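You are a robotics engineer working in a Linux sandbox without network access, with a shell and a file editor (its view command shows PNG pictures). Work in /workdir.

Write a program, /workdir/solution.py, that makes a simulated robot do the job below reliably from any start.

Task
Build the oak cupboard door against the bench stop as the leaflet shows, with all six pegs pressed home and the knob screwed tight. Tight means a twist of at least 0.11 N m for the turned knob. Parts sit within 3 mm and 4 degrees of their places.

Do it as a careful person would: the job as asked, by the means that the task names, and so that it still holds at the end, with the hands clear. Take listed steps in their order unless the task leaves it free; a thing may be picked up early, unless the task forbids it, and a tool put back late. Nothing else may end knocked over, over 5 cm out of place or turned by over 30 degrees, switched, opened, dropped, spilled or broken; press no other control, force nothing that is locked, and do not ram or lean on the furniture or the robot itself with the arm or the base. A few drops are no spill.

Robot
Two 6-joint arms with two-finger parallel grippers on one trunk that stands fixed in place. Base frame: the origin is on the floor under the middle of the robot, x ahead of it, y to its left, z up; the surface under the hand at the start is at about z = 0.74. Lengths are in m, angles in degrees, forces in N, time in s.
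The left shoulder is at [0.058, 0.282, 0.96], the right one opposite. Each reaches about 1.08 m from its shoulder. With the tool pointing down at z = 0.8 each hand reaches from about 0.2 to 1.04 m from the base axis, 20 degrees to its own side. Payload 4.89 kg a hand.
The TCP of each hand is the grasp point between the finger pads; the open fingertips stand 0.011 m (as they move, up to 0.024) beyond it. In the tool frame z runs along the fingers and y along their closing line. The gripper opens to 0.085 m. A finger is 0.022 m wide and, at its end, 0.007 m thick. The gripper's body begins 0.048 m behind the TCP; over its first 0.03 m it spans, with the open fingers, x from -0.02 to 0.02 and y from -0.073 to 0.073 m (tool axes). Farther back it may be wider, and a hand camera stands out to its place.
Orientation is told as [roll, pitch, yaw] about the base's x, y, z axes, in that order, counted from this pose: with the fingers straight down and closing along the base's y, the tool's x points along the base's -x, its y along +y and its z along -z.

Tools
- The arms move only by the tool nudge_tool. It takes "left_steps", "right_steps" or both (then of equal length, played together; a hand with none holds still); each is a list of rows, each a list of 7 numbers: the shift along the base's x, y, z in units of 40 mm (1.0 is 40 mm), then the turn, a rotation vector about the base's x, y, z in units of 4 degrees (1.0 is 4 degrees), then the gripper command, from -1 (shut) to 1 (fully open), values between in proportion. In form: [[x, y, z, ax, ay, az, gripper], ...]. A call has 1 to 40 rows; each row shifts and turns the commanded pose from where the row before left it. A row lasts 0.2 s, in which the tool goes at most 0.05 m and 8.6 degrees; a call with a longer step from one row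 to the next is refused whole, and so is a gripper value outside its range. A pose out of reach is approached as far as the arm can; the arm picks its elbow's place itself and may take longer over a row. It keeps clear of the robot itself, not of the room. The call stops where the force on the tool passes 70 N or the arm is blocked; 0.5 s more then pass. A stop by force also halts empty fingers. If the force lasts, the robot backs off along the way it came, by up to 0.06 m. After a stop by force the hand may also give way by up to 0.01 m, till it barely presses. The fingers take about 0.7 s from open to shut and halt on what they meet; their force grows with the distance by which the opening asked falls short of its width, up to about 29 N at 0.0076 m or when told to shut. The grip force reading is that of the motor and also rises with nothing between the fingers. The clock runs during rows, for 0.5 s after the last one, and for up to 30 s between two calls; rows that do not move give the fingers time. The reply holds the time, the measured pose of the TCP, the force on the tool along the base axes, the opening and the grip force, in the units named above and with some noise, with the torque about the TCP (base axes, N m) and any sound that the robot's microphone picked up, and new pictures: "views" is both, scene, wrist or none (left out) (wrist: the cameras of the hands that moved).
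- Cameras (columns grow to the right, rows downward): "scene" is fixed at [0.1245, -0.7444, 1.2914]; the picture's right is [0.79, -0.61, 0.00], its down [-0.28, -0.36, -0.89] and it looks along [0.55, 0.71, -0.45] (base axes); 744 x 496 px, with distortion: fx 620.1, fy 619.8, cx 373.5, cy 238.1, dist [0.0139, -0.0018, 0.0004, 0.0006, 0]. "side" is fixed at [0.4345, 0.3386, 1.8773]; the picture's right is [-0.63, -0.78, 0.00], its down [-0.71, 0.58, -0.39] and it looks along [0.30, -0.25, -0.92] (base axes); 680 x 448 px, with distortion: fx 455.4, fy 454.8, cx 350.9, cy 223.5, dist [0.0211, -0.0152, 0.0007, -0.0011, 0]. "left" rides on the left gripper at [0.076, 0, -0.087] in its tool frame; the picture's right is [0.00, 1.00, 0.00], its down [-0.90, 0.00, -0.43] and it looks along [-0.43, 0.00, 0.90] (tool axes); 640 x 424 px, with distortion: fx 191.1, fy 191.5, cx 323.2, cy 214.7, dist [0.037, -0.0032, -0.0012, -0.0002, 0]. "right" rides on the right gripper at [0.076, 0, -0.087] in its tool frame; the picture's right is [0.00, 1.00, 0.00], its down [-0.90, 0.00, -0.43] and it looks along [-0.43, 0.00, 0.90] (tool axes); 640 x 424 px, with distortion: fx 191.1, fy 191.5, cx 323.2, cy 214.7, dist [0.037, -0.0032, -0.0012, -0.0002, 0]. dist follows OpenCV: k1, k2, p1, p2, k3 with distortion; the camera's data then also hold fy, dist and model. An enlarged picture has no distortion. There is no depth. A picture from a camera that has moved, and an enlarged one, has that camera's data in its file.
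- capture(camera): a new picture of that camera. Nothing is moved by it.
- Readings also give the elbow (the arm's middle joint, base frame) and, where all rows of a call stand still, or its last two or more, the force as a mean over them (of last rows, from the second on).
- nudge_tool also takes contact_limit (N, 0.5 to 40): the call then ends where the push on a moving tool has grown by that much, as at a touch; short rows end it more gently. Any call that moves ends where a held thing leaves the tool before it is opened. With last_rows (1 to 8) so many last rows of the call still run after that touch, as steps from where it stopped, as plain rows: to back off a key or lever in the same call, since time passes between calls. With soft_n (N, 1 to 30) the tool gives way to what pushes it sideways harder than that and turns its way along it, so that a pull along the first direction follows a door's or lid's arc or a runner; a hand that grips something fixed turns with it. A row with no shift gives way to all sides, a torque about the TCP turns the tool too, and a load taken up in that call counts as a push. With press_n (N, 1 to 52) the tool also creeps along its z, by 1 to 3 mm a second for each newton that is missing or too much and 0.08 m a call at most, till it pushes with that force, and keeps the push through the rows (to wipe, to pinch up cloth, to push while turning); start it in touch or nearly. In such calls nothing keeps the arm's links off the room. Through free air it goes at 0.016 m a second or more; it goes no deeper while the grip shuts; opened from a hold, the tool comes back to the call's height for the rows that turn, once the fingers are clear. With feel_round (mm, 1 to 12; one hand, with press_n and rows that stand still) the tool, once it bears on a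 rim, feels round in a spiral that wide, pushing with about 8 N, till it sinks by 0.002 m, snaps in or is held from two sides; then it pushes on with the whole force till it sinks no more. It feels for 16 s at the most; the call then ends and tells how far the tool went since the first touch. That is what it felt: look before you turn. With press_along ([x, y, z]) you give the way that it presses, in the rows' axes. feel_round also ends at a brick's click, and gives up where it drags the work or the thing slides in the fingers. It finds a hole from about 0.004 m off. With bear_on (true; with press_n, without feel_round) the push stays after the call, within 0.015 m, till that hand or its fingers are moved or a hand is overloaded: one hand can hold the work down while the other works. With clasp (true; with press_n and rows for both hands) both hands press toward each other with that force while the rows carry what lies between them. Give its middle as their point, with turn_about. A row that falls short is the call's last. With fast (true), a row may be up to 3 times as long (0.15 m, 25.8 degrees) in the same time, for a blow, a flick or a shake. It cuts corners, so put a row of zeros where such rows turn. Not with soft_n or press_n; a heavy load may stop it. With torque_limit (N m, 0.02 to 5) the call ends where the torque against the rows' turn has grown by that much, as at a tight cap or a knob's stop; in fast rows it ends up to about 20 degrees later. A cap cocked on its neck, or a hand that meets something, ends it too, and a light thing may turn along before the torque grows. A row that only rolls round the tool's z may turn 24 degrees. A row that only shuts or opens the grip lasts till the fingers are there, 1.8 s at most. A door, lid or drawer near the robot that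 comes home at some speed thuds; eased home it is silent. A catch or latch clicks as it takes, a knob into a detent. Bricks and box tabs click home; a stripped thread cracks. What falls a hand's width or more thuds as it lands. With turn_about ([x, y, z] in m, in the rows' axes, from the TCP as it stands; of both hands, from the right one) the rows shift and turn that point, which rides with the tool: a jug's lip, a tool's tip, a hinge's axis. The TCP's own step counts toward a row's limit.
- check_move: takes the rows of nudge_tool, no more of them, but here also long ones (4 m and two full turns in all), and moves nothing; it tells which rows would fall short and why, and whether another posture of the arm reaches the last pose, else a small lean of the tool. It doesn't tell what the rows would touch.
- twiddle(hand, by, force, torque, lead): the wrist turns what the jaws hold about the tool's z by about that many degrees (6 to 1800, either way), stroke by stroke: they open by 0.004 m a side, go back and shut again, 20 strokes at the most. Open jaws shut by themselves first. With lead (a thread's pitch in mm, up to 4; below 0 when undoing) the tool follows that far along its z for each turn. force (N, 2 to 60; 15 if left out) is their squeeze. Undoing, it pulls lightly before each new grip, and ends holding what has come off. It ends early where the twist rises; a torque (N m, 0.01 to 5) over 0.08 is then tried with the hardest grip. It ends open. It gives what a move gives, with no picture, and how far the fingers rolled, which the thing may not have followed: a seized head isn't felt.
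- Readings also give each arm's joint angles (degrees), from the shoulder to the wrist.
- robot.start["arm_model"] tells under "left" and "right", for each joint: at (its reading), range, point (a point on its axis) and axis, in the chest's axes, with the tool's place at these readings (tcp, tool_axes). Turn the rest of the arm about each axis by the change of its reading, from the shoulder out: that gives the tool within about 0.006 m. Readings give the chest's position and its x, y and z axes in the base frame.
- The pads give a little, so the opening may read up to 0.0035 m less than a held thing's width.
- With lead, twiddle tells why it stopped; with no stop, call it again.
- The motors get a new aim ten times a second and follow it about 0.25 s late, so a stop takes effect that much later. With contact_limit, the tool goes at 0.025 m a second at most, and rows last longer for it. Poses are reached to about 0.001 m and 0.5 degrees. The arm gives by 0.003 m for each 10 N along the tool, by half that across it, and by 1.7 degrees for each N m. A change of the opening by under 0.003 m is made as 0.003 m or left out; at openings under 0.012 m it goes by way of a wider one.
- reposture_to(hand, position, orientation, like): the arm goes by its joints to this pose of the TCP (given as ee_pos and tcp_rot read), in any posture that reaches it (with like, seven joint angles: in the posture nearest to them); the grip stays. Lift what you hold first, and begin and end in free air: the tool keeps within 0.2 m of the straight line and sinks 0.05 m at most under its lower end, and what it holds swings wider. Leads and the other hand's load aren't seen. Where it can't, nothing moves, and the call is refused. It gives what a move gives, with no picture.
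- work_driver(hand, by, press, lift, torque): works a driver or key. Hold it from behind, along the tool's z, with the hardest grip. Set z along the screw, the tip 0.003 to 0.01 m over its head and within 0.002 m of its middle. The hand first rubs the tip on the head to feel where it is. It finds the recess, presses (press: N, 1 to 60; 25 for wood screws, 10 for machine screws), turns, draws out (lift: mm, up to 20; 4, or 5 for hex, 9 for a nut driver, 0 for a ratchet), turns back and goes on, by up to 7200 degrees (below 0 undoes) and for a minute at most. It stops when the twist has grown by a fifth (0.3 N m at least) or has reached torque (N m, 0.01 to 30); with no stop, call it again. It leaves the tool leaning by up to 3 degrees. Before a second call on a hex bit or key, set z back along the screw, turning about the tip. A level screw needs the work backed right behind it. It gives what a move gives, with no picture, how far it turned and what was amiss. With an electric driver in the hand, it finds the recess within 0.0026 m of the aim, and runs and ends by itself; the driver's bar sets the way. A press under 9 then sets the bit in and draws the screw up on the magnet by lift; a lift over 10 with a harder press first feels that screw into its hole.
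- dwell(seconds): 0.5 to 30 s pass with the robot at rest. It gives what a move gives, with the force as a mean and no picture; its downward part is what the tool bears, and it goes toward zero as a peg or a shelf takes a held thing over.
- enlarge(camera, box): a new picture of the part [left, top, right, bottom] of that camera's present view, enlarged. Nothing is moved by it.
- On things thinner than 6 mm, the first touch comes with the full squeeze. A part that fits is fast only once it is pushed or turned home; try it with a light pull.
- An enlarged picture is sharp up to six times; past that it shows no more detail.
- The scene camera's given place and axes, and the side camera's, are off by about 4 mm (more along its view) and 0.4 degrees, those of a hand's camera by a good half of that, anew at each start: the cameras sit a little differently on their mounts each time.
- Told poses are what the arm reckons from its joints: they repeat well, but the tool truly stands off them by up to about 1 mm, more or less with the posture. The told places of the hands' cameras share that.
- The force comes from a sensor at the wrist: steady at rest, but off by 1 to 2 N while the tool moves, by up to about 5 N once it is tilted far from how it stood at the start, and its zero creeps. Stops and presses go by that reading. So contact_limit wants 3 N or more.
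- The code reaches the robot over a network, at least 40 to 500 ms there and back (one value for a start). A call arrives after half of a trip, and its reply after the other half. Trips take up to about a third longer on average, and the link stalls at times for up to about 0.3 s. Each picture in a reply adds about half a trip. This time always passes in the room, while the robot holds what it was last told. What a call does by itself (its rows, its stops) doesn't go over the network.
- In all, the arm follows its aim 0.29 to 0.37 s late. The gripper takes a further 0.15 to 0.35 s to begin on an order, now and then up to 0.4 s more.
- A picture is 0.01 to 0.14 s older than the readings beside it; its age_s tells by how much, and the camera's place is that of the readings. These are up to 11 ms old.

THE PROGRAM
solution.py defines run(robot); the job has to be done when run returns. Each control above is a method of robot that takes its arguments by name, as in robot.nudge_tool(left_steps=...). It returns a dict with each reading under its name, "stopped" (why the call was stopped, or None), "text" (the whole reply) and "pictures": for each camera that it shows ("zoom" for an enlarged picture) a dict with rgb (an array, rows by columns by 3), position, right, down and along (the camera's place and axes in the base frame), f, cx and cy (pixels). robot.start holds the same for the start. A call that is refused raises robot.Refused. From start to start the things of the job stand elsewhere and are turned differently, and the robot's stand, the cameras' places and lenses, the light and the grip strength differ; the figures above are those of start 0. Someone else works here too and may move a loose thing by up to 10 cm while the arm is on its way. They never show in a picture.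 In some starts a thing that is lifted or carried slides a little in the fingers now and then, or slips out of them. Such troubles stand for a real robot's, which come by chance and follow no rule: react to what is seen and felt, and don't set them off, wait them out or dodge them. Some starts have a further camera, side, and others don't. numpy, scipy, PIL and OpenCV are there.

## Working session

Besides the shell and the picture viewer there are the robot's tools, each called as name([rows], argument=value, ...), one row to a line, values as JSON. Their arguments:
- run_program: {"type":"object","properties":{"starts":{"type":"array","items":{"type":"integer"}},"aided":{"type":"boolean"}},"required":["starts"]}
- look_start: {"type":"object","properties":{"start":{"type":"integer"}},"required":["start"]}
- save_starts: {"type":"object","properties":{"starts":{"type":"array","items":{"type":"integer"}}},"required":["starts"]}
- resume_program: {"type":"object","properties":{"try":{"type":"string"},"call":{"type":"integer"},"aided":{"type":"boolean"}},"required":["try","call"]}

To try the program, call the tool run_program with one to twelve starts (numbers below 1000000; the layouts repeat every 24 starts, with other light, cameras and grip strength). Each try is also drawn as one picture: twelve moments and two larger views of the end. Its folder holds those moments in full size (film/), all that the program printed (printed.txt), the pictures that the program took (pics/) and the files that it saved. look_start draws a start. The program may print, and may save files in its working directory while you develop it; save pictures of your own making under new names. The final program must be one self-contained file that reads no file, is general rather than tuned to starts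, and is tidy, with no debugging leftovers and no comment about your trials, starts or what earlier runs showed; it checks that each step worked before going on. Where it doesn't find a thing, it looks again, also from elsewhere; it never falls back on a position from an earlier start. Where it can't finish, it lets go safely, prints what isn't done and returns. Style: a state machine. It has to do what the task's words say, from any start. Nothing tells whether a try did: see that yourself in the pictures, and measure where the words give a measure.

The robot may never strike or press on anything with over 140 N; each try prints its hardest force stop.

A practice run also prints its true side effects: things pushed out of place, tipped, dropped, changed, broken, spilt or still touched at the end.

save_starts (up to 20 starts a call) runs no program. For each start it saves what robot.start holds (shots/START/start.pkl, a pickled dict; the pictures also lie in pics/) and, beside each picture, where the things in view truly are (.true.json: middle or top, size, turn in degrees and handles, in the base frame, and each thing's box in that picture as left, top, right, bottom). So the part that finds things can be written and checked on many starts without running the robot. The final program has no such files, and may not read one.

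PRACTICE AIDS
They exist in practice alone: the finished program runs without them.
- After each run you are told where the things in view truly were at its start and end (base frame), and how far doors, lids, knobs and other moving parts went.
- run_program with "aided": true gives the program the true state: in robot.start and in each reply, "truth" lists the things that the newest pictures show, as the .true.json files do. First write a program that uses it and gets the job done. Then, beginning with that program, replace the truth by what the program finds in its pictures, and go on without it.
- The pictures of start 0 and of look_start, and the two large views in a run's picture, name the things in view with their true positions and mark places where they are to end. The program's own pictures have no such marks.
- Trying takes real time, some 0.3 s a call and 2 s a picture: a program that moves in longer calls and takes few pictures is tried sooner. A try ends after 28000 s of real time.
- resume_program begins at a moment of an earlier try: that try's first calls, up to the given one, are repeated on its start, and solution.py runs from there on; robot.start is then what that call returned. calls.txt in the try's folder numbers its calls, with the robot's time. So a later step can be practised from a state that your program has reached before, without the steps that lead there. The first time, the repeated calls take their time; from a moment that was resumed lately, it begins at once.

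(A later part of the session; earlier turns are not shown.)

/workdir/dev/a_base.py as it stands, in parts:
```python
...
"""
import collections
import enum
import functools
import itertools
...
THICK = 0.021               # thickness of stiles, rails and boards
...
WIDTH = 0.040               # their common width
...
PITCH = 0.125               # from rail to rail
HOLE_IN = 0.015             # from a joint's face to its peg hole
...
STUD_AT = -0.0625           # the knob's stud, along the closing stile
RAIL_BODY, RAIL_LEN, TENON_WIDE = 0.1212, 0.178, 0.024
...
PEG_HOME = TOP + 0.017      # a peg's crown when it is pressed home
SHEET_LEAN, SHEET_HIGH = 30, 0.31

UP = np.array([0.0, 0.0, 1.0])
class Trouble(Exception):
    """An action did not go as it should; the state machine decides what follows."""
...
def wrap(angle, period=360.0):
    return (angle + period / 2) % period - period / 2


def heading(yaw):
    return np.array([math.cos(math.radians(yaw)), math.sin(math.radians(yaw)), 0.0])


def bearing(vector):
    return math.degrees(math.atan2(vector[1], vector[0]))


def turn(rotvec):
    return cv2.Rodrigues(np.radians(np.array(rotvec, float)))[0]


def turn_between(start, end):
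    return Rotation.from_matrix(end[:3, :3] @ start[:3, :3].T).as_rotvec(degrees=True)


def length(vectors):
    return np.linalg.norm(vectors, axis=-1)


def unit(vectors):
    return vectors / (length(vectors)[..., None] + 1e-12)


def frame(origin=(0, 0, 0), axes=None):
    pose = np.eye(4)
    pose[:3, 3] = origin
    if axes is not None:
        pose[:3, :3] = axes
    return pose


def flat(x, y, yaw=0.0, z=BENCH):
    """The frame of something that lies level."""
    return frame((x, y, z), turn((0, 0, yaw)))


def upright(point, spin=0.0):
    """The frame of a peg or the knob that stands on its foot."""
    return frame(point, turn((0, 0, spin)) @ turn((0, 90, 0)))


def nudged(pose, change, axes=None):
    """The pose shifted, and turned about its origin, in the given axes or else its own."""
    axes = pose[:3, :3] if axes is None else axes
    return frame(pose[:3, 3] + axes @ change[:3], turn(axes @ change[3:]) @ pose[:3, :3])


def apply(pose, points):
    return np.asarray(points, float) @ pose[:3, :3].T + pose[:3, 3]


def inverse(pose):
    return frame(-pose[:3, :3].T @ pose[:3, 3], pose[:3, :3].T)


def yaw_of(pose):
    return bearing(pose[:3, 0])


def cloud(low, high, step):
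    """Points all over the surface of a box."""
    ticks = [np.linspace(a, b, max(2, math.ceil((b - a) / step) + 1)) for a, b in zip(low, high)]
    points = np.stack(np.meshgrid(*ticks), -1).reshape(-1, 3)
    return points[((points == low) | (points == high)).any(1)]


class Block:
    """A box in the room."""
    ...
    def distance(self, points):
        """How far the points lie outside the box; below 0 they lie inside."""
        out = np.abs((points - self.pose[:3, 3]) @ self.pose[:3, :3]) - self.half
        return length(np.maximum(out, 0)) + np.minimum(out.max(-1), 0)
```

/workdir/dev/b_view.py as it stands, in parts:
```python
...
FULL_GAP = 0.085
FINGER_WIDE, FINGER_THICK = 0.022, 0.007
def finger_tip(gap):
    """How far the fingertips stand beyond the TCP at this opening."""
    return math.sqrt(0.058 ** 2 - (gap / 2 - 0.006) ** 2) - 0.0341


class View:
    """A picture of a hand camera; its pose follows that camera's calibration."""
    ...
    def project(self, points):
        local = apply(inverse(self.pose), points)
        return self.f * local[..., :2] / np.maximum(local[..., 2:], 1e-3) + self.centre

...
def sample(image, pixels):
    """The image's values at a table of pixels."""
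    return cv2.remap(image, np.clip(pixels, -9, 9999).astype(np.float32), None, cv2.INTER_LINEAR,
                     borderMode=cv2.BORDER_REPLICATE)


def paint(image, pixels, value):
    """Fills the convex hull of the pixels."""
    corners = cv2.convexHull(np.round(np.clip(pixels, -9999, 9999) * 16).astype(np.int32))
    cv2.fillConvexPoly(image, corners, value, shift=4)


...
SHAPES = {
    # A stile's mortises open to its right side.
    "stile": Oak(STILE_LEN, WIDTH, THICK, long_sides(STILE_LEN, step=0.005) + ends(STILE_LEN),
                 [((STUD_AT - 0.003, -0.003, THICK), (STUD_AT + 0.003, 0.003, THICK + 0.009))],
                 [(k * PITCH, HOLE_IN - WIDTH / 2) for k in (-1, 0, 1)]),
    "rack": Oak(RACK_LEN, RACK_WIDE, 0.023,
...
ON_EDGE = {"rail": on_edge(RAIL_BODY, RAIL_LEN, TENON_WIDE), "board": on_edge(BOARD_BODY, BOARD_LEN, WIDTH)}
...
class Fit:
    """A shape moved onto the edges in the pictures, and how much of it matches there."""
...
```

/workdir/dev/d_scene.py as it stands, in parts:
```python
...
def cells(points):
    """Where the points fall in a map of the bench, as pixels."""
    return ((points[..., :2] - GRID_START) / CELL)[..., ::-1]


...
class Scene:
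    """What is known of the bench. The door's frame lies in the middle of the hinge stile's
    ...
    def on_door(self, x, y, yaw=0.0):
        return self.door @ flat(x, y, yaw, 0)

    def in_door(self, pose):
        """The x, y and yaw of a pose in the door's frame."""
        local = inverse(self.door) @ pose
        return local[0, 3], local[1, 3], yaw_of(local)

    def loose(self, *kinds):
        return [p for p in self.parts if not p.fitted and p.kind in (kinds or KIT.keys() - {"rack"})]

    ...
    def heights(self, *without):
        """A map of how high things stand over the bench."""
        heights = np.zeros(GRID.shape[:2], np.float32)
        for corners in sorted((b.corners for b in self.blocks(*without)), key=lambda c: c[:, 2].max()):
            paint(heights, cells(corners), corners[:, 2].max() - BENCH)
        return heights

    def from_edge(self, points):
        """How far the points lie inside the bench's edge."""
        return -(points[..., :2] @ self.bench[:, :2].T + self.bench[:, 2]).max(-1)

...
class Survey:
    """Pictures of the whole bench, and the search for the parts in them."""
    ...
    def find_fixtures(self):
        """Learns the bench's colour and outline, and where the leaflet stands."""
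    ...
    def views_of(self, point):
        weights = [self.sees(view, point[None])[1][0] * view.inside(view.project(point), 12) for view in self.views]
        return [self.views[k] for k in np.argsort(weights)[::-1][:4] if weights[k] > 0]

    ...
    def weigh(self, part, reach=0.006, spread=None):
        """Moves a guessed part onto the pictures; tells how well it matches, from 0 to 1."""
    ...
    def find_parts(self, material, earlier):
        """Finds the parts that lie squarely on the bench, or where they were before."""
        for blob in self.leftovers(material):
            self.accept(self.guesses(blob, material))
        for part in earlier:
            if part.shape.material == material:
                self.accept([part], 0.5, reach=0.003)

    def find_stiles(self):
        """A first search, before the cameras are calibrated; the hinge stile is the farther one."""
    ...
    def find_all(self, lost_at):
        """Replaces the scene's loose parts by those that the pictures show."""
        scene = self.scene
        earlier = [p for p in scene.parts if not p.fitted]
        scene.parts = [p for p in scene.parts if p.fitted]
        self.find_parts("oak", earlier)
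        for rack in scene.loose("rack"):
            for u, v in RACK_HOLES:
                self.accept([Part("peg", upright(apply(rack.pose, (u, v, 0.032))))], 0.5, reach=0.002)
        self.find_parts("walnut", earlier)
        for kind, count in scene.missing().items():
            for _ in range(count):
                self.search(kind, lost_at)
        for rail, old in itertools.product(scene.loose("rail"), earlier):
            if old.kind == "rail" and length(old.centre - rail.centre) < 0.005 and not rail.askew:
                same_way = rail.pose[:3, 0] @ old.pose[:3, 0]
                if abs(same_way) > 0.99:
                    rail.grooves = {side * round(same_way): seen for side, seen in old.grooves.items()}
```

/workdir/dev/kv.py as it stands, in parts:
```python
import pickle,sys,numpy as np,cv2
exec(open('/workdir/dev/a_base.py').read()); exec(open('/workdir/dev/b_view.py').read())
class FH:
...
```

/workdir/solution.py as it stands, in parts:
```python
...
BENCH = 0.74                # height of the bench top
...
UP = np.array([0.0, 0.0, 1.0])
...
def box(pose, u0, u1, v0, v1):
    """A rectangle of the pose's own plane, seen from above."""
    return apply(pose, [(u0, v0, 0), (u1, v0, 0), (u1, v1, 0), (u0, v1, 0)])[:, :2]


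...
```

```bash
cd /workdir/dev; cat > c_arm.py <<'EOF'


# ------------------------------------------------------------------ the arms
FINGERS_DOWN = np.diag([-1.0, 1.0, -1.0])
CAMERA_ON_TOOL = frame((0.076, 0, -0.087), Rotation.from_matrix(
    [[0, -0.9026, -0.4305], [1, 0, 0], [0, -0.4305, 0.9026]]).as_matrix())
LENS_F, LENS_CENTRE, PICTURE = 191.1, np.array([323.2, 214.7]), np.array([640, 424])


class Aim:
    """A tool pose. The yaw is not wrapped, so that it tells the wrist's way round. A tilt
    points the fingers away from the camera's side, a lean along their closing line."""

    def __init__(self, point, yaw=0.0, tilt=0.0, lean=0.0):
        self.point = np.array(point, float)
        self.yaw, self.tilt, self.lean = float(yaw), float(tilt), float(lean)

    @property
    def angles(self):
        return np.array([self.yaw, self.tilt, self.lean])

    @functools.cached_property
    def axes(self):
        return turn((0, 0, self.yaw)) @ turn((0, -self.tilt, 0)) @ turn((self.lean, 0, 0)) @ FINGERS_DOWN

    @property
    def pose(self):
        return frame(self.point, self.axes)

    def moved(self, shift):
        return Aim(self.point + shift, *self.angles)

    def raised(self, height):
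        """Moved up as steeply as the plane of the finger pads allows."""
        return self.moved(height * unit(UP - self.axes[2, 1] * self.axes[:, 1]))

    def towards(self, other, share):
        return Aim(self.point + share * (other.point - self.point),
                   *(self.angles + share * (other.angles - self.angles)))

    def near(self, other, distance, angle):
        return length(self.point - other.point) < distance and length(self.angles - other.angles) < angle

    @staticmethod
    def of(pose, near_yaw):
        axes = pose[:3, :3] @ FINGERS_DOWN
        return Aim(pose[:3, 3], near_yaw + wrap(bearing(axes[:, 0]) - near_yaw),
                   math.degrees(math.asin(np.clip(axes[2, 0], -1, 1))), bearing(axes[2, :0:-1]))

    @staticmethod
    def placing(local, point, *angles):
        """The aim that brings a point of the tool frame to a point of the room."""
        return Aim(np.asarray(point) - Aim((0, 0, 0), *angles).axes @ local, *angles)

    @staticmethod
    def touching(point, gap, yaw, tilt):
        """The aim that brings the lowest edge of the fingertips to a point."""
        return Aim.placing((np.sign(tilt) * FINGER_WIDE / 2, 0, finger_tip(gap)), point, yaw, tilt)


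class Hand:
    """One arm with its gripper and camera."""

    def __init__(self, robot, readings, name):
        self.robot, self.readings, self.name = robot, readings, name
        self.side = 1 if name == "left" else -1
        self.base = np.array(readings["chest position"]) + (0.06, 0.42 * self.side, 0)
        self.parking = Aim((0.5, 0.55 * self.side, 0.95))
        self.mount = np.zeros(6)            # how the camera sits off its told place
        self.offset = np.zeros(3)           # how the tool stands off its told place
        self.bench_tint = self.bench_light = None
        self.opening = min(self.gap, FULL_GAP)
        self.commanded = self.told_pose

    def read(self, what):
        return self.readings[f"{self.name}_{what}"]

    @property
    def told_pose(self):
        axes = Rotation.from_euler("xyz", self.read("tcp_rot"), degrees=True).as_matrix()
        return frame(self.read("ee_pos"), axes @ FINGERS_DOWN)

    @property
    def pose(self):
        return frame(self.offset) @ self.told_pose

    @property
    def aim(self):
        joints = self.read("joint angles")
        return Aim.of(self.pose, self.side * (joints[6] - joints[0]))

    @property
    def gap(self):
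        return self.read("finger_gap")

    @property
    def force(self):
        return np.array(self.read("wrist_force"))

    def aim_for(self, pose):
        """The aim for a tool pose, with the wrist the way round that it can turn."""
        aim = Aim.of(pose, 0)
        return Aim.of(pose, self.wrist(aim)[0])

    def wrist(self, aim):
        """The arm's swing, the middle of its wrist as seen from its base, and the last link's way."""
        centre = aim.point - 0.242 * aim.axes[:, 2] - self.base
        swing = bearing(centre) + self.side * math.degrees(math.asin(0.134 / max(math.hypot(*centre[:2]), 0.2)))
        (x, y, z), (lx, ly, _) = aim.axes[:, 2], heading(swing + 90)
        return swing, centre, np.array([-z * ly, z * lx, x * ly - y * lx])

    def joints(self, aim):
        """The places of the three wrist joints."""
        swing, centre, link = self.wrist(aim)
        first = centre - 0.1 * unit(link)
        return self.base + np.array([centre, first, first + 0.134 * heading(swing + 90 * self.side)])

    def slack(self, aim):
        """How much room the arm has left at this aim, in metres; below 0 it cannot get there."""
        swing, centre, link = self.wrist(aim)
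        size = math.sqrt(link @ link)
        if size < 0.4:
            return -1.0
        link = link / size
        roll = math.degrees(math.atan2(-aim.axes[:, 1] @ link, -aim.axes[:, 0] @ link))
        roll = aim.yaw - swing + wrap(roll - aim.yaw + swing)
        joint = centre - 0.1 * link
        stretch = math.hypot(joint @ heading(swing), joint[2])
        return min(0.808 - stretch, stretch - 0.24, (167 - abs(roll)) * 0.002,
                   centre[0] - 0.26, self.side * centre[1] + 0.72, self.side * aim.point[1] + 0.32)

    def rows(self, path, speed, start=None):
        """Rows from the commanded pose through the aims, eased at both ends of each leg."""
        aims, rows = [start or Aim.of(frame(self.offset) @ self.commanded, self.aim.yaw), *path], []
        last = aims[0].pose
        for a, b in zip(aims, aims[1:]):
            cost = max(length(b.point - a.point) / (0.2 * speed), length(b.angles - a.angles) / 7.5, 1e-6)
            sizes = np.ones(math.ceil(cost + (cost > 2)))
            if len(sizes) > 3:
                sizes[[0, -1]] = 0.5
            for share in np.cumsum(sizes) / sizes.sum():
                pose = a.towards(b, share).pose
                rows.append([*((pose[:3, 3] - last[:3, 3]) / 0.04).tolist(),
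                             *(turn_between(last, pose) / 4).tolist(), 2 * self.opening / FULL_GAP - 1])
                last = pose
        return rows

    def still(self, count):
        return [[0.0] * 6 + [2 * self.opening / FULL_GAP - 1]] * count

    def note(self, reply, rows=()):
        """Takes in a reply and keeps track of the commanded pose, which the robot does not tell."""
        self.readings.update({k: v for k, v in reply.items() if k != "pictures"})
        now, sent = self.told_pose, self.commanded
        for row in rows:
            sent = frame(sent[:3, 3] + 0.04 * np.array(row[:3]), turn(4 * np.array(row[3:6])) @ sent[:3, :3])
        shift, spin = now[:3, 3] - sent[:3, 3], turn_between(sent, now)
        if reply["stopped"] or not rows:
            trust = 1.0
        elif length(self.force) > 6:
            trust = 0.0
        else:
            trust = 0.35 if length(shift) < 0.002 and length(spin) < 1 else 1.0
        self.commanded = frame(sent[:3, 3] + trust * shift, turn(trust * spin) @ sent[:3, :3])
        return reply["stopped"]

    def play(self, rows, **options):
        """Plays the rows; tells whether a limit among the options ended them."""
        for first in range(0, len(rows), 40):
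            part = rows[first:first + 40]
            reply = self.robot.nudge_tool(**{f"{self.name}_steps": part}, views="none", **options)
            stopped = self.note(reply, () if "press_n" in options else part)
            if stopped and (not options or "left the tool" in stopped):
                raise Trouble(stopped)
            if stopped:
                return True
            if "out of reach" in reply["text"]:
                raise Trouble(f"the {self.name} arm fell short")
        return False

    def move(self, *path, speed=0.22, still=1):
        self.play(self.rows(path, speed) + self.still(still))

    def feel(self, *path, limit=5):
        """Goes slowly through the aims; tells whether it touched something on the way."""
        return self.play(self.rows(path, 0.1), contact_limit=limit)

    def travel(self, path, opening):
        """Follows a route; the fingers go to the opening once its first leg has lifted them clear."""
        rows = self.rows(path[:1], 0.15)
        self.opening = opening
        self.play(rows + self.rows(path[1:], 0.22, path[0]) + self.still(2))

    def set_gap(self, gap):
        self.opening = gap
        self.play(self.still(1))

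    def look(self, points):
        """An enlarged picture that just holds the points."""
        camera = nudged(self.pose @ CAMERA_ON_TOOL, self.mount)
        local = apply(inverse(camera), np.reshape(points, (-1, 3)))
        pixels = np.clip(LENS_F * local[:, :2] / np.maximum(local[:, 2:], 0.01) + LENS_CENTRE, 0, PICTURE)
        low, high = pixels.min(0), pixels.max(0)
        size = PICTURE * np.clip(((high - low) / PICTURE).max(), 1 / 6, 0.8)
        corner = np.clip((low + high - size) / 2, 0, PICTURE - size)
        return self.enlarge([*corner, *(corner + size)])

    def look_at(self, *parts):
        around = cloud((-0.014,) * 3, (0.014,) * 3, math.inf)
        return self.look(np.concatenate([part.points for part in parts])[:, None] + around)

    def enlarge(self, part):
        reply = self.robot.enlarge(camera=self.name, box=[int(round(v)) for v in part])
        return View(reply["pictures"]["zoom"], self)
EOF
cat > e_plan.py <<'EOF'


# ------------------------------------------------------------------ planning
HOVER = 0.045               # how far over a grip the hand stops to look
DOOR_DEEP = 0.225           # the room in front of the hinge stile that the work needs

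Grip = collections.namedtuple("Grip", "hand part held aim width gap cost")
Carry = collections.namedtuple("Carry", "grip goal aim cost")


@functools.lru_cache(maxsize=None)
def gripper(gap):
    """Points all over the fingers, and over the rest of the gripper, in the tool frame."""
    tip, half, inner = finger_tip(gap), FINGER_WIDE / 2, gap / 2
    finger = np.r_[cloud((-half, inner, tip - 0.004), (half, inner + FINGER_THICK, tip), 0.006),
                   cloud((-half, inner, tip - 0.037), (half, inner + 0.0135, tip - 0.004), 0.007)]
    link = np.concatenate([
        cloud((-x, y - 0.02, z), (x, y, z), 0.011)
        for x, y, z in np.linspace((0.013, inner + 0.0135, tip - 0.037), (0.02, 0.073, -0.065), 6)])
    body = [cloud(low, high, 0.018) for low, high in (
        ((-0.02, -0.073, -0.1), (0.02, 0.073, -0.065)), ((-0.04, -0.04, -0.2), (0.04, 0.04, -0.1)),
        ((-0.055, -0.02, -0.125), (-0.035, 0.02, -0.085)), ((0.06, -0.016, -0.118), (0.098, 0.016, -0.084)))]
    return np.r_[finger, finger * (1, -1, 1)], np.concatenate([link, link * (1, -1, 1), *body])


def oak_grips(part):
    """Tool poses across an oak part, with the width gripped and what speaks against each."""
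    shape, best = part.shape, {"rail": 0.0, "board": 0.024, "stile": 0.035}[part.kind]
    offsets = {"rail": (0, -0.035, 0.035), "board": (0.024, 0, -0.024), "stile": (0.035, -0.035)}[part.kind]
    depths = (0.018, 0.011) if part.askew else (0.018,)
    for ahead, flip, tilt, depth in itertools.product(offsets, (0, 180), (0, 15, 30, -15), depths):
        point = ahead * heading(flip) + (shape.height - depth + 0.011 * abs(heading(tilt)[1])) * UP
        local = Aim.placing((0, 0, finger_tip(shape.width)), point, flip, tilt)
        yield part.pose @ local.pose, shape.width, abs(ahead - best) + 0.005 * abs(tilt) + 10 * (0.018 - depth)


def turned_grips(part):
    """Tool poses on a peg or the knob, with the width gripped and what speaks against each."""
    shape, axis, knob = part.shape, part.pose[:3, 0], part.kind == "knob"
    if abs(axis[2]) > 0.8:
        tip = (0, 0, finger_tip(shape.width) - (0.008 if knob else 0.004))
        for yaw, tilt in itertools.product(range(0, 360, 20), (0, 20, 35, 45)):
            rise = 0.002 * (tilt > 20)
            yield Aim.placing(tip, part.centre + rise * UP, yaw, tilt).pose, shape.width, 0.005 * tilt
        return
    floor = part.centre[2] - min(shape.width / 2 - 0.001, 0.011)
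    for flip, tilt in itertools.product((0, 180), (-45, -20, 0, 20, 45)):
        yaw = bearing(axis) + flip
        towards_foot = tilt * (1 if flip == 0 else -1) > 0
        back = 0.0035 if towards_foot and abs(tilt) == 45 and not knob else 0.0
        point = np.r_[(part.centre - back * axis)[:2], floor] - 0.006 * np.sign(tilt) * heading(yaw) * (not back)
        yield Aim.touching(point, shape.width, yaw, tilt).pose, shape.width, 0.02 * (tilt > 0) + 0.001 * abs(tilt)
    if not knob:
        middle = part.centre + axis * (shape.crown + shape.foot) / 2
        for flip, tilt, aside in itertools.product((90, -90), (0, 20, 45), (0, -0.006, 0.006)):
            yaw, width = bearing(axis) + flip, shape.foot - shape.crown
            point = np.r_[middle[:2], floor] + (aside - 0.005 * np.sign(tilt)) * heading(yaw)
            yield Aim.touching(point, width, yaw, tilt).pose, width, 0.2 + 0.002 * tilt + 10 * abs(aside)


def cheapest(options, surcharge):
    """The option whose cost and surcharge are least together; None if all are endless."""
    best = None
    for option in sorted(options, key=lambda o: o.cost):
        if option.cost >= (best.cost if best else math.inf):
            break
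        cost = option.cost + surcharge(option)
        if cost < (best.cost if best else math.inf):
            best = option._replace(cost=cost)
    return best


class Planner:
    """Chooses hands, grips, places and routes that the arms reach without touching anything."""

    def __init__(self, scene, hands):
        self.scene, self.hands = scene, hands
        self.failed = []                    # aims that led to trouble, to be tried last

    def room(self, hand, aim, gap, blocks, load=None):
        """How near the hand, and what it holds, comes to the blocks, the bench or the leaflet."""
        fingers, body = (apply(aim.pose, points) for points in gripper(round(gap, 3)))
        points = np.r_[fingers, body] if load is None else np.r_[fingers, body, apply(aim.pose, load)]
        leaflet, joints, low = self.scene.leaflet, hand.joints(aim), points[points[:, 2] < BENCH + 0.08]
        rooms = [leaflet.distance(points).min() - 0.008, leaflet.distance(joints).min() - 0.07,
                 body[:, 2].min() - BENCH - 0.005, joints[:, 2].min() - BENCH - 0.1]
        if len(low):
            rooms += [block.distance(low).min() for block in blocks
                      if length(block.pose[:3, 3] - aim.point) < length(block.half) + 0.2]
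        return min(rooms)

    def tightness(self, hand, aim, gap, blocks):
        """A cost for little room at an aim and above it; endless where the hand does not fit."""
        room = self.room(hand, aim, gap, blocks)
        if room < 0.0015 or self.room(hand, aim.raised(HOVER), gap, blocks) < 0.003:
            return math.inf
        return 40 * max(0.0, 0.007 - room)

    def strain(self, hand, aim):
        """A cost for an aim near the arm's limits or near an earlier failure; endless out of reach."""
        slack = min(hand.slack(aim), hand.slack(aim.raised(HOVER + 0.01)))
        if slack < 0 or abs(aim.tilt) > 58:
            return math.inf
        return 4 * max(0.0, 0.025 - slack) + sum(
            0.25 for other, failed in self.failed if other is hand and failed.near(aim, 0.015, 12))

    def effort(self, hand, aim, start):
        """A cost for getting from the start to the aim."""
        if start.near(aim, 0.015, 8):
            return self.strain(hand, aim) - 0.1
        return self.strain(hand, aim) + 0.2 * length(aim.point - start.point) + 3e-4 * abs(aim.yaw - start.yaw)

    def choose(self, options, gap, *without):
        """The best hand and aim among (tool pose, cost) options."""
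        Choice = collections.namedtuple("Choice", "hand aim cost")
        blocks, choices = self.scene.blocks(*without), []
        for hand in self.hands:
            start = hand.aim
            for pose, cost in options:
                aim = hand.aim_for(pose)
                choices.append(Choice(hand, aim, cost + self.effort(hand, aim, start)))
        best = cheapest(choices, lambda c: self.tightness(c.hand, c.aim, gap, blocks))
        return best[:2] if best else (None, None)

    def viewpoint(self, eye, target, yaw=None, hands=None):
        """A hand and an aim with the camera at the eye, the target in view, and best with that yaw."""
        options = []
        for angles in itertools.product((yaw or 0) + np.arange(0, 360, 30), (0, -25, 20)):
            aim = Aim.placing(CAMERA_ON_TOOL[:3, 3], eye, *angles)
            x, y, z = unit(target - eye) @ aim.axes
            if -0.5 * z < x < 0.3 * z and abs(y) < z:
                off_yaw = 0 if yaw is None else abs(wrap(aim.yaw - yaw, 180))
                options.append((aim.pose, 0.004 * off_yaw + 0.002 * abs(aim.tilt)))
        planner = Planner(self.scene, hands or self.hands)
        planner.failed = self.failed
        return planner.choose(options, FULL_GAP)

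    def grips(self, part):
        """All the grips on the part that fit, the best first."""
        blocks, grips = self.scene.blocks(part), []
        options = list(oak_grips(part) if isinstance(part.shape, Oak) else turned_grips(part))
        for hand in self.hands:
            start = hand.aim
            for pose, width, cost in options:
                aim = hand.aim_for(pose)
                cost += self.effort(hand, aim, start)
                for spare in (0.011, 0.006) if cost < math.inf else ():
                    tightness = self.tightness(hand, aim, width + spare, blocks)
                    if tightness < math.inf:
                        grips.append(Grip(hand, part, inverse(pose) @ part.pose, aim, width, width + spare,
                                          cost + tightness + 20 * (0.011 - spare)))
                        break
        return sorted(grips, key=lambda grip: grip.cost)

    def carry(self, grips, goals, suits=None):
        """The best way to bring a part by one of the grips to one of the goals."""
        options = []
        for grip, goal in itertools.product(grips, goals):
            aim = grip.hand.aim_for(goal @ inverse(grip.held))
            if abs(aim.lean) < 25 + 20 * (goal[2, 2] < 0.9 and grip.part.askew) and (not suits or suits(grip, aim)):
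                cost = self.effort(grip.hand, aim, grip.aim) + 0.3 * length(aim.point - grip.aim.point)
                options.append(Carry(grip, goal, aim, grip.cost + cost + 0.003 * abs(aim.lean)))
        blocks = self.scene.blocks(grips[0].part) if grips else []
        return cheapest(options, lambda c: self.tightness(c.grip.hand, c.aim, c.grip.gap, blocks))

    def free_places(self, part):
        """Poses in which the part may be laid aside with room all round it, the handiest first."""
        scene, door = self.scene, self.scene.door
        taken = (scene.heights(part) > 0).astype(np.uint8)
        paint(taken, cells(apply(door, cloud((0.02 - DOOR_DEEP, -0.17, 0), (0, 0.17, 0), math.inf))), 1)
        paint(taken, cells(scene.leaflet.corners), 1)
        edge = scene.from_edge(GRID) + (0.012 if isinstance(part.shape, Oak) else -0.04)
        free = np.minimum(CELL * ndimage.distance_transform_edt(taken == 0), edge).astype(np.float32)
        spots, found = GRID[::10, ::10][free[::10, ::10] > 0.03], []
        detour = length(spots - part.centre[:2]) + 0.7 * length(spots - apply(door, (-0.2, 0, 0))[:2])
        detour += 3 * np.maximum(np.min([length(spots - hand.base[:2]) for hand in self.hands], 0) - 0.75, 0)
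        for yaw in yaw_of(door) + np.arange(0, 360, 45):
            axes = upright((0, 0, 0), yaw)[:3, :3] if part.kind == "knob" else turn((0, 0, yaw))
            if part.shape in ON_EDGE.values():
                axes = axes @ turn((40, 0, 0))
            points = part.shape.points @ axes.T
            room = sample(free, cells(spots[:, None] + points[None, :, :2])).min(1)
            found += [(cost + 8 * max(0.045 - r, 0), frame((*spot, BENCH - points[:, 2].min()), axes))
                      for spot, cost, r in zip(spots, detour, room) if r > 0.026]
        return [pose for _, pose in sorted(found, key=lambda pair: pair[0])]

    def lay_aside(self, part, grips, useful=lambda: True):
        """A carry to a free place, if possible to one where the part is then useful."""
        home, shape, first, asked = part.pose, part.shape, None, 0
        poses = self.free_places(part) if grips else []
        if part.kind == "knob" and home[2, 0] > 0.5:
            poses = [flat(*pose[:2, 3], yaw, BENCH + shape.width / 2) for pose in poses[::8] for yaw in (0, 90, 180, 270)]
        for start in range(0, min(len(poses), 1200), 24):
            carry = self.carry(grips[:24], poses[start:start + 24])
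            if carry:
                first, asked = first or carry, asked + 1
                part.pose = carry.goal
                good = shape in ON_EDGE.values() or useful()
                part.pose = home
                if good:
                    return carry
        return first

    def route(self, hand, goal, gap, part=None, held=None):
        """Aims from where the hand is to the goal: up, over all in the way, and down. A load
        goes over bare bench where it can, so that it lands well if it slips."""
        start, scene = hand.aim, self.scene
        blocks, load = scene.blocks(part), None if part is None else apply(held, part.shape.points)
        shell = np.concatenate([*gripper(round(gap, 3)), *([] if part is None else [load])])

        def lifted(aim, height):
            return aim.raised(max(BENCH + height - apply(aim.pose, shell)[:, 2].min(), 0))

        def clear(a, b):
            count = math.ceil(max(length(b.point - a.point) / 0.015, length(b.angles - a.angles) / 6, 1))
            between = [a.towards(b, k / count) for k in range(count + 1)]
            return (all(hand.slack(aim) > -0.002 for aim in between)
                    and all(self.room(hand, aim, gap, blocks, load) > 0.0025 for aim in between))

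        vias = np.r_[[(start.point[:2] + goal.point[:2]) / 2], GRID[60:340:20, 150:-150:20].reshape(-1, 2)]
        legs = [np.linspace(end.point[:2], vias, 20, axis=1) for end in (start, goal)]
        risk = np.zeros(GRID.shape[:2], np.float32)
        if part is not None:
            risk += (scene.heights(part) > 0) + 2.0 * (scene.from_edge(GRID) < 0.03)
            paint(risk, cells(apply(scene.door, cloud((0.03, -0.2, 0), (0.2, 0.2, 0), math.inf))), 3)
            risk = cv2.blur(risk, (25, 25))
        costs = sum(length(leg[:, -1] - leg[:, 0]) * (1 + 5 * sample(risk, cells(leg)).mean(1)) for leg in legs)
        costs[0] -= 0.03
        for k in np.argsort(costs)[:80]:
            for height in (0.055, 0.1) if part is None else (0.034, 0.05, 0.08):
                up, down = lifted(start, height), lifted(goal, height)
                before, after = (length(end.point[:2] - vias[k]) for end in (start, goal))
                via = up.towards(down, before / (before + after + 1e-9))
                via = lifted(Aim((*vias[k], via.point[2]), *via.angles), height)
                path = [up, down] if k == 0 else [up, via, down]
                if all(clear(a, b) for a, b in zip(path, path[1:])):
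                    return path + [goal] * (down.point[2] > goal.point[2] + 1e-6)
        raise Trouble(f"no free route for the {hand.name} hand")
EOF
```

```text
(no output)
```

```bash
cd /workdir/dev; cat > f_skills.py <<'EOF'


# ------------------------------------------------------------------ what the hands do
class Eyes:
    """Getting about, and looking."""

    def __init__(self, robot, scene, planner):
        self.robot, self.scene, self.planner, self.hands = robot, scene, planner, planner.hands
        self.holding = None                 # the grip, while a hand holds a part
        self.last_aim = None                # the hand and the aim of the latest errand

    def go(self, hand, aim, gap=FULL_GAP):
        """Parks the other hand and takes this one, with what it holds, to the aim."""
        self.park(*(other for other in self.hands if other is not hand))
        if self.holding:
            grip = self.holding
            hand.travel(self.planner.route(hand, aim, grip.width, grip.part, grip.held), 0.0)
        else:
            hand.travel(self.planner.route(hand, aim, gap), gap)

    def park(self, *hands):
        for hand in hands:
            if not hand.aim.near(hand.parking, 0.03, 10):
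                hand.travel(self.planner.route(hand, hand.parking, min(hand.opening, FULL_GAP)), FULL_GAP)

    def move_both(self, aims):
        rows = [hand.rows([aim], 0.22) for hand, aim in zip(self.hands, aims)]
        rows = [r + hand.still(max(map(len, rows)) + 2 - len(r)) for hand, r in zip(self.hands, rows)]
        reply = self.robot.nudge_tool(left_steps=rows[0], right_steps=rows[1], views="none")
        if any([hand.note(reply, r) for hand, r in zip(self.hands, rows)]):
            raise Trouble(reply["stopped"])

    def survey(self, shift):
        """Pictures of the whole bench from above the leaflet's height; the shift varies the viewpoints."""
        rows, views = [(0.6, 1.0, 0), (0.77, 1.0, 0), (0.89, 1.04, 12)], []
        for hand in self.hands:
            hand.opening = FULL_GAP
        for ys, order in (((0.14, -0.45), rows), ((0.45, -0.14), rows[::-1])):
            for x, z, tilt in order:
                self.move_both([Aim((x - abs(shift) / 2, y + shift, z), 0, tilt) for y in ys])
                views += [hand.enlarge((140, 0, 500, 238)) for hand in self.hands]
        self.move_both([hand.parking for hand in self.hands])
        return Survey(self.scene, views)

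    def view_from(self, eyes, target, yaw=None, hands=None):
        """Takes a camera to the first of the eyes that it can reach; gives its hand, or None."""
        for eye in eyes:
            hand, aim = self.planner.viewpoint(eye, target, yaw, hands)
            if hand:
                self.last_aim = hand, aim
                self.go(hand, aim)
                return hand
        return None

    def view_door(self, x, y, hands=None):
        """A picture of the door from above a point of it."""
        target = apply(self.scene.door, (x, y, THICK))
        eyes = [target + (-back, 0, 0.2) for back in (0, 0.03, 0.06, 0.1, 0.15)]
        hand = self.view_from(eyes, target, yaw_of(self.scene.door), hands)
        if not hand:
            raise Trouble("no hand gets over the door")
        return hand.look(apply(self.scene.door, cloud((min(x, 0) - 0.1, -0.16, 0), (0.05, 0.16, THICK), math.inf)))

    def calibrate(self, hand, stile):
        """Views the stile with the wrist turned and tilted in several ways."""
        aims, blocks = [], self.scene.blocks()
        for way in range(0, 360, 90):
            stations = [(0.17, 0, 0.11), (0.25, -25, 0.06), (0.18, 20, 0.17)]
            for height, tilt, back in stations[:2] if way % 180 else stations:
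                eye = apply(stile.pose, (-back * heading(way)[0], 0, height))
                aim = hand.aim_for(Aim.placing(CAMERA_ON_TOOL[:3, 3], eye, yaw_of(stile.pose) + way, tilt).pose)
                if hand.slack(aim) > 0 and self.planner.room(hand, aim, FULL_GAP, blocks) > 0.01:
                    aims.append(aim)
        views = []
        for aim in sorted(aims, key=lambda a: round(a.yaw)):
            self.go(hand, aim)
            views.append(hand.look_at(stile))
        hand.mount, hand.offset = np.zeros(6), np.zeros(3)
        fits = [(calibrate(hand, views, stile.shape, stile.pose @ flat(0, 0, flip, 0)), hand.mount)
                for flip in (0, 180) if len(views) >= 4]
        fit, hand.mount = max(fits, key=lambda pair: pair[0].share("hole"), default=(None, np.zeros(6)))
        if not fit or min(fit.share("hole"), fit.share("left", "right")) < 0.6:
            hand.mount = np.zeros(6)
            raise Trouble(f"the {hand.name} camera could not be calibrated")
        hand.offset[2] = BENCH - fit.pose[2, 3]
        stile.pose = flat(*fit.pose[:2, 3], yaw_of(fit.pose))

    def locate_hinge(self, hand):
        """Where this hand sees the hinge stile."""
        hinge = self.scene.hinge
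        fit = Fit([self.view_door(WIDTH / 2, 0.04 * hand.side, [hand])], hinge.shape, hinge.pose, 0.008)
        if fit.share() < 0.45:
            raise Trouble("the hinge stile is not where it was")
        return fit.pose

    def measure(self, hand, part):
        """Corrects the part's pose by a close look."""
        fit = Fit([hand.look_at(part)], part.shape, part.pose, 0.006, part.freedom)
        if fit.share() < (0.35 if part.askew else 0.45):
            raise Trouble(f"the {part.kind} is not where it was")
        part.pose = fit.pose

    def sees_groove(self, rail, side):
        """Whether that side of the rail has a groove: going down its face, a dark slot is
        followed by a lit lip. None if no camera gets a view of it."""
        eyes = [apply(rail.pose, (along, side * out, up))
                for out, up in ((0.13, 0.175), (0.11, 0.19), (0.17, 0.22)) for along in (0, -0.06, 0.06)]
        hand = self.view_from(eyes, apply(rail.pose, (0, 0, THICK)))
        if not hand:
            return None
        view = hand.look_at(rail)
        if Fit([view], rail.shape, rail.pose, 0.004).share() < 0.4:
            raise Trouble("the rail is not where it was")
        along, height = np.meshgrid(np.arange(-0.05, 0.05, 0.001), np.arange(0.03, -0.008, -0.0005))
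        face = apply(rail.pose, np.dstack([along, np.full_like(along, side * WIDTH / 2), height]))
        profile = np.median(sample(view.red, view.project(face)), 1)
        top = np.argmax(profile[:32] - profile[3:35]) + 2
        profile = profile[top + 8:top + 34]
        darkest = np.minimum.accumulate(profile)
        return bool(((profile - darkest) / (profile + darkest + 10)).max() > 0.12)

    def inspect(self, part, seat):
        """Measures the door from above, and counts the part as fitted if it lies in its seat."""
        scene = self.scene
        view = self.view_door(seat[0], 0.4 * seat[1])
        scene.refit([view])
        hidden_ends = part.kind == "board"
        fit = Fit([view], part.shape, part.pose, 0.004, (0.01, 0.01 * (not hidden_ends), 0, 0, 0, 5), scene.door[:3, :3])
        x, y, yaw = scene.in_door(fit.pose)
        if max(fit.share("left"), fit.share("right")) < 0.5:
            raise Trouble(f"the {part.kind} was not seen in the door")
        part.pose = fit.pose
        if abs(x - seat[0]) > 0.0017 or abs(y - seat[1]) > 0.003 + 0.003 * hidden_ends or abs(wrap(yaw - seat[2])) > 2.5:
            raise Trouble(f"the {part.kind} is not home")
        part.fitted = True


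class Hands(Eyes):
    """Handling the parts; each skill raises Trouble when its check fails."""

    def reach(self, grip):
        """Brings the open fingers round the part, after a closer look at it."""
        hand, part = grip.hand, grip.part
        self.last_aim = hand, grip.aim
        there = hand.aim.near(grip.aim, 0.008, 6) and hand.opening > grip.width + 0.005
        if not there:
            self.go(hand, grip.aim.raised(HOVER), grip.gap)
        self.measure(hand, part)
        aim = Aim.of(part.pose @ inverse(grip.held), grip.aim.yaw)
        if not aim.near(grip.aim, 0.012, 10):
            raise Trouble(f"the {part.kind} has moved")
        on_floor = part.kind == "peg" and abs(part.pose[2, 0]) < 0.8
        path = [aim.raised(HOVER - 0.01)] * (not there) + [aim.raised(-0.003 * on_floor)]
        touched = hand.feel(*path, limit=4)
        short = hand.aim.point[2] - aim.point[2]
        if touched and short > (0.007 if part.askew else 0.003):
            raise Trouble(f"something is in the way of the fingers at the {part.kind}")
        if on_floor:
            rise = (short + 0.001) * touched
            part.pose = frame(rise * UP) @ part.pose
            hand.move(aim.raised(rise), still=2)

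    def take(self, grip):
        """Grips the part; gives the grip as it turned out."""
        hand, part = grip.hand, grip.part
        self.reach(grip)
        hand.set_gap(0.0)
        if abs(hand.gap - grip.width) > 0.003:
            hand.set_gap(grip.gap)
            raise Trouble(f"the fingers missed the {part.kind}")
        x, _, z = apply(inverse(hand.pose), part.centre)
        self.holding = grip._replace(held=frame((x, grip.held[1, 3], z), grip.held[:3, :3]))
        return self.holding

    def release(self):
        grip, self.holding = self.holding, None
        grip.part.pose = grip.hand.pose @ grip.held
        grip.hand.set_gap(grip.gap)

    def fetch(self, carry, hover):
        """Takes the part to a little above its goal; gives the aim that brings it there."""
        grip = self.take(carry.grip)
        aim = Aim.of(carry.goal @ inverse(grip.held), carry.aim.yaw)
        self.go(grip.hand, aim.raised(hover))
        self.last_aim = grip.hand, aim
        if grip.hand.gap < grip.width - 0.006:
            raise Trouble(f"the {grip.part.kind} has slipped out")
        return aim

    def lay(self, carry):
        """Lays the part on the bench."""
        hand, part = carry.grip.hand, carry.grip.part
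        aim = self.fetch(carry, 0.03)
        if not hand.feel(aim.raised(-0.004), limit=4):
            hand.feel(aim.raised(-0.02), limit=4)
        if hand.aim.point[2] - aim.point[2] > 0.01:
            raise Trouble(f"the {part.kind} did not come down on the bench")
        self.release()
        if part.shape in ON_EDGE.values():
            hand.set_gap(0.04)
            raise Trouble(f"the {part.kind} was tipped onto its face and has to be looked for")
        part.pose = frame((*part.centre[:2], carry.goal[2, 3]), carry.goal[:3, :3])
        self.measure(hand, part)

    def let_go(self):
        """Puts down what is held, on free bench if it is in the air, and parks both hands."""
        grip = self.holding
        if grip and grip.hand.gap > 0.006:
            hand, part = grip.hand, grip.part
            part.pose = hand.pose @ grip.held
            height = part.points[:, 2].min() - BENCH
            if height > 0.003:
                blocks = self.scene.blocks(part)
                aims = (hand.aim.moved((*(pose[:2, 3] - part.centre[:2]), -height))
                        for pose in self.planner.free_places(part, [part.pose[:3, :3]]))
                aim = next((a for a in aims if self.planner.strain(hand, a) < 1
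                            and self.planner.tightness(hand, a, grip.gap, blocks) < 1), None)
                if aim:
                    self.go(hand, aim.raised(0.03))
                hand.feel(hand.aim.raised(-0.1), limit=4)
            self.release()
        self.holding = None
        self.park(*self.hands)

    def slide(self, part, seat, entry, end):
        """Slides the part along its lane to x = end, feeling for the opening that it meets at x = entry."""
        scene, (_, y, yaw) = self.scene, seat
        grips = [grip for grip in self.planner.grips(part) if part.kind == "rail" or abs(grip.aim.tilt) < 5]
        carry = self.planner.carry(grips, [scene.on_door(end, y, yaw)])
        if not carry:
            raise Trouble(f"no hand can slide the {part.kind}")
        grip = self.take(carry.grip)
        hand, x = grip.hand, scene.in_door(part.pose)[0]

        def aim(depth, aside):
            return Aim.of(scene.on_door(depth, y + aside, yaw) @ inverse(grip.held), carry.aim.yaw).raised(0.0003)

        for aside in (0, 0.0015, -0.0015, 0.003, -0.003):
            if x < entry + 0.005:
                hand.move(aim(min(x, entry - 0.004), aside), speed=0.04, still=2)
            hand.feel(aim(end + 0.004 * (end == seat[0]), aside), limit=10)
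            x = scene.in_door(hand.pose @ grip.held)[0]
            if x > entry + 0.005:
                break
        self.release()
        part.pose = flat(*part.centre[:2], yaw_of(part.pose))
        if x <= entry + 0.005:
            raise Trouble(f"the {part.kind} does not enter")

    def push(self, part, seat, gap):
        """Pushes the part towards the stop with the edges of both fingers, until it bears."""
        scene, x = self.scene, self.scene.in_door(part.pose)[0]
        edge, travel = (-FINGER_WIDE / 2, 0, finger_tip(gap)), seat[0] - x
        options = [(Aim.placing(edge, apply(scene.door, (seat[0] - WIDTH / 2, seat[1], 0.004 + 0.022 * heading(tilt)[1])),
                                yaw_of(scene.door), tilt).pose, 0.004 * tilt) for tilt in (0, 15, 25)]
        hand, home = self.planner.choose(options, gap, part)
        if not hand:
            raise Trouble(f"no hand can push the {part.kind}")
        self.last_aim, ahead = (hand, home), scene.door[:3, 0]
        behind = home.moved(-(travel + 0.007) * ahead)
        self.go(hand, behind.raised(0.03), gap)
        if hand.feel(behind, limit=4):
            raise Trouble(f"something is in the way behind the {part.kind}")
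        for force in (12, 30):
            hand.feel(home.moved(0.0012 * force * ahead), limit=force)
            short = (home.point - hand.aim.point) @ ahead
            if short < 0.0012:
                break
        part.pose = frame((travel - short) * ahead) @ part.pose
        hand.move(hand.aim.moved(-0.004 * ahead), speed=0.05, still=0)

    def straighten(self, rail, y):
        """Pinches a pegged rail's free tenon, which brings it to y."""
        point, yaw = apply(self.scene.door, (-RAIL_BODY - 0.018, y, 0.003)), yaw_of(self.scene.door)
        hand, aim = self.planner.choose([(Aim.touching(point, TENON_WIDE, yaw, 0).pose, 0)], 0.036, rail)
        if not hand:
            raise Trouble("no hand can straighten the rail")
        self.go(hand, aim.raised(0.03), 0.036)
        if hand.feel(aim, limit=4):
            raise Trouble("something is in the way at the tenon")
        hand.set_gap(0.0)
        hand.set_gap(0.036)

    def check_seat_in_hand(self, aim, goal, most_turn):
        """Looks at a held peg or knob; gives the aim, corrected if it has slid a little."""
        grip = self.holding
        hand, part = grip.hand, grip.part
        part.pose = hand.pose @ grip.held
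        fit = Fit([hand.look_at(part)], part.shape, part.pose, 0.005, (0.002, 0.0005, 0.002, 4, 8, 4), hand.pose[:3, :3])
        foot = [apply(pose, (part.shape.foot, 0, 0)) for pose in (part.pose, fit.pose)]
        turned = math.degrees(math.acos(min(fit.pose[:3, 0] @ part.pose[:3, 0], 1)))
        if fit.share() < 0.5 or turned > most_turn or length(foot[1] - foot[0]) > 0.007:
            raise Trouble(f"the {part.kind} has slid in the fingers")
        if length(foot[1] - foot[0]) < 0.0018:
            return aim
        self.holding = grip._replace(held=inverse(hand.pose) @ fit.pose)
        return aim.moved(foot[0] - foot[1])

    @staticmethod
    def find_way_in(hand, aim, enough, radius):
        """Lowers a held thing to the aim, and then round it, until it gets within enough of its height."""
        for shift in [np.zeros(3)] + [radius * heading(way) for way in (0, 180, 60, 240, 120, 300)]:
            hand.move(aim.moved(shift).raised(0.009), speed=0.05, still=2)
            hand.feel(aim.moved(shift), limit=4)
            if hand.aim.point[2] - aim.point[2] < enough:
                return aim.moved(shift)
        raise Trouble("the hole was not found")

    def stand_peg(self, carry, depth):
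        """Stands a peg in its hole, that deep."""
        hand = carry.grip.hand
        aim = self.check_seat_in_hand(self.fetch(carry, depth + 0.012), carry.goal, 7)
        aim = self.find_way_in(hand, aim.raised(depth - 0.006), 0.002, 0.0025).raised(0.006 - depth)
        hand.feel(aim, limit=18)
        if hand.aim.point[2] - aim.point[2] > depth - 0.008:
            raise Trouble("the peg is blocked in its hole")
        self.release()

    def press_peg(self, peg, hole):
        """Presses the peg home with the shut fingertips; its crown's height tells that it is."""
        options = [(Aim.touching((*hole[:2], PEG_HOME), 0.0, yaw, tilt).pose, 0.01 * tilt)
                   for yaw in range(0, 360, 20) for tilt in (0, 15, 30)]
        hand, home = self.planner.choose(options, 0.0, peg)
        if not hand:
            raise Trouble("no hand can press the peg")
        self.last_aim = hand, home
        self.go(hand, home.raised(0.028), 0.0)
        if not hand.feel(home.raised(-0.003), limit=4) or hand.aim.point[2] - home.point[2] > 0.017:
            raise Trouble("the peg does not stand in its hole")
        for force in (38, 52):
            hand.play(hand.still(15), press_n=force, press_along=[0, 0, -1])
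            proud = hand.aim.point[2] - home.point[2]
            if proud < 0.0008:
                break
        hand.move(home.raised(0.035), speed=0.1)
        peg.pose = upright((*hole[:2], PEG_HOME + proud + peg.shape.crown))
        if abs(proud) > 0.0016:
            raise Trouble("the peg does not go home")
        peg.fitted = True

    def start_knob(self, carry):
        """Sets the knob on its stud and gives it a first turn; a light pull tells that it has caught."""
        hand, knob = carry.grip.hand, carry.grip.part
        aim = self.check_seat_in_hand(self.fetch(carry, 0.02), carry.goal, 3.5)
        weightless = hand.force[2]
        self.find_way_in(hand, aim.raised(0.003), 0.0044, 0.0015)
        pressed = hand.aim.raised(-0.002)
        hand.play(hand.rows([pressed, Aim(pressed.point, pressed.yaw - FIRST_TURN)], 0.1), torque_limit=0.15)
        rest = hand.aim
        hand.move(rest.raised(0.003), speed=0.02, still=3)
        caught = hand.force[2] < weightless - 1.6
        hand.move(rest, speed=0.02, still=2)
        if not caught:
            raise Trouble("the knob has not caught its thread")
        self.release()
        knob.pose, knob.fitted = upright(knob.centre), True

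    def tighten(self, knob):
        """Screws the knob on for some turns; tells whether it has become tight."""
        grips = [grip for grip in self.planner.grips(knob) if abs(grip.aim.tilt) < 1]
        if not grips:
            raise Trouble("no hand gets at the knob")
        hand = grips[0].hand
        self.reach(grips[0])
        reply = self.robot.twiddle(hand=hand.name, by=1800, force=15, torque=0.18, lead=1000 * THREAD_LEAD)
        stopped = hand.note(reply)
        hand.opening = hand.gap
        knob.pose = upright(knob.centre - THREAD_LEAD * reply.get("fingers rolled", 0) / 360 * UP)
        if stopped and "torque asked for" not in stopped:
            raise Trouble(stopped)
        return bool(stopped)
EOF
cat > g_job.py <<'EOF'


# ------------------------------------------------------------------ the job
class State(enum.Enum):
    SURVEY = "mapping the bench"
    CALIBRATE = "calibrating the cameras"
    MAP = "finding the parts"
    RAILS = "the rails in the hinge stile"
    HINGE_PEGS = "the pegs in the hinge stile"
    BOARDS = "the boards in their grooves"
    CLOSING_STILE = "the closing stile on the rails"
    CLOSING_PEGS = "the pegs in the closing stile"
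    KNOB = "the knob screwed tight"
    SQUARE_UP = "the door against the stop"
    RECOVER = "letting go"
    GIVE_UP = "giving up"
    DONE = "done"


STEPS = [State.RAILS, State.HINGE_PEGS, State.BOARDS, State.CLOSING_STILE,
         State.CLOSING_PEGS, State.KNOB, State.SQUARE_UP]
LANES = (0.0, PITCH, -PITCH)
STILE_SEAT = (-RAIL_BODY - WIDTH / 2, 0.0, 90.0)
MOST_ACTIONS, MOST_TROUBLES, MOST_TROUBLES_IN_A_ROW = 250, 30, 8


class Job:
    """The state machine. A step's state does one action, chosen by where the parts lie, and
    names the next state; so a step can be taken up again from whatever a mishap leaves."""

    def __init__(self, robot):
        readings = dict(robot.start)
        self.refused, self.scene = robot.Refused, Scene()
        self.planner = Planner(self.scene, [Hand(robot, readings, name) for name in ("left", "right")])
        self.hands = Hands(robot, self.scene, self.planner)
        self.step, self.pictures, self.lost_at = STEPS[0], None, None
        self.troubles = self.in_a_row = self.fruitless_looks = self.pinches = 0
        self.progress = 0

    def run(self):
        state = State.SURVEY
        for _ in range(MOST_ACTIONS):
            if state in (State.DONE, State.GIVE_UP):
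                break
            if state in STEPS:
                self.step = state
            try:
                state = getattr(self, state.name.lower())()
            except (Trouble, self.refused) as trouble:
                print(f"{state.value}: {trouble}")
                state = self.after_trouble()
        if state is State.DONE:
            print("The door is built.")
        else:
            self.give_up()

    def after_trouble(self):
        fitted = sum(part.fitted for part in self.scene.parts)
        self.in_a_row = 1 if fitted > self.progress else self.in_a_row + 1
        self.troubles, self.progress = self.troubles + 1, max(fitted, self.progress)
        if self.hands.last_aim:
            self.planner.failed.append(self.hands.last_aim)
        if self.hands.holding:
            self.lost_at = self.hands.holding.hand.aim.point
        self.hands.last_aim = None
        return State.GIVE_UP if self.troubles > MOST_TROUBLES or self.in_a_row > MOST_TROUBLES_IN_A_ROW else State.RECOVER

    def recover(self):
        if self.scene.sheet is not None:
            self.hands.let_go()
        return State.SURVEY

    def give_up(self):
        try:
            self.recover()
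        except (Trouble, self.refused):
            for hand in self.planner.hands:
                hand.withdraw()
        print("Not done:", "; ".join(step.value for step in STEPS[STEPS.index(self.step):]))

    # -------------------------------------------------------------- seeing
    def survey(self):
        self.pictures = self.hands.survey((0, 0.06, -0.06)[(self.in_a_row // 2 + self.fruitless_looks) % 3])
        return State.CALIBRATE if self.scene.stop is None else State.MAP

    def calibrate(self):
        """Calibrates both cameras on the closing stile, and makes both hands agree on the hinge stile."""
        scene, (first, second) = self.scene, self.planner.hands
        self.pictures.find_fixtures()
        self.pictures.find_stiles()
        self.hands.calibrate(first, scene.loose("stile")[0])
        scene.hinge.pose = self.hands.locate_hinge(first)
        self.hands.calibrate(second, scene.loose("stile")[0])
        second.offset[:2] = (scene.hinge.pose - self.hands.locate_hinge(second))[:2, 3]
        scene.stop = scene.door
        self.pictures.find_fixtures()
        return State.MAP

    def map(self):
        self.pictures.find_all(self.lost_at)
        missing = self.scene.missing()
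        if missing and self.fruitless_looks < 2:
            print("Looking again for:", ", ".join(missing))
            self.fruitless_looks += 1
            self.hands.let_go()
            return State.SURVEY
        self.fruitless_looks = 0
        return self.step

    # -------------------------------------------------------------- moving parts about
    def lay_aside(self, part, useful=lambda: True):
        """Takes the part to a free place; if no grip fits, makes room round it."""
        carry = self.planner.lay_aside(part, self.planner.grips(part), useful)
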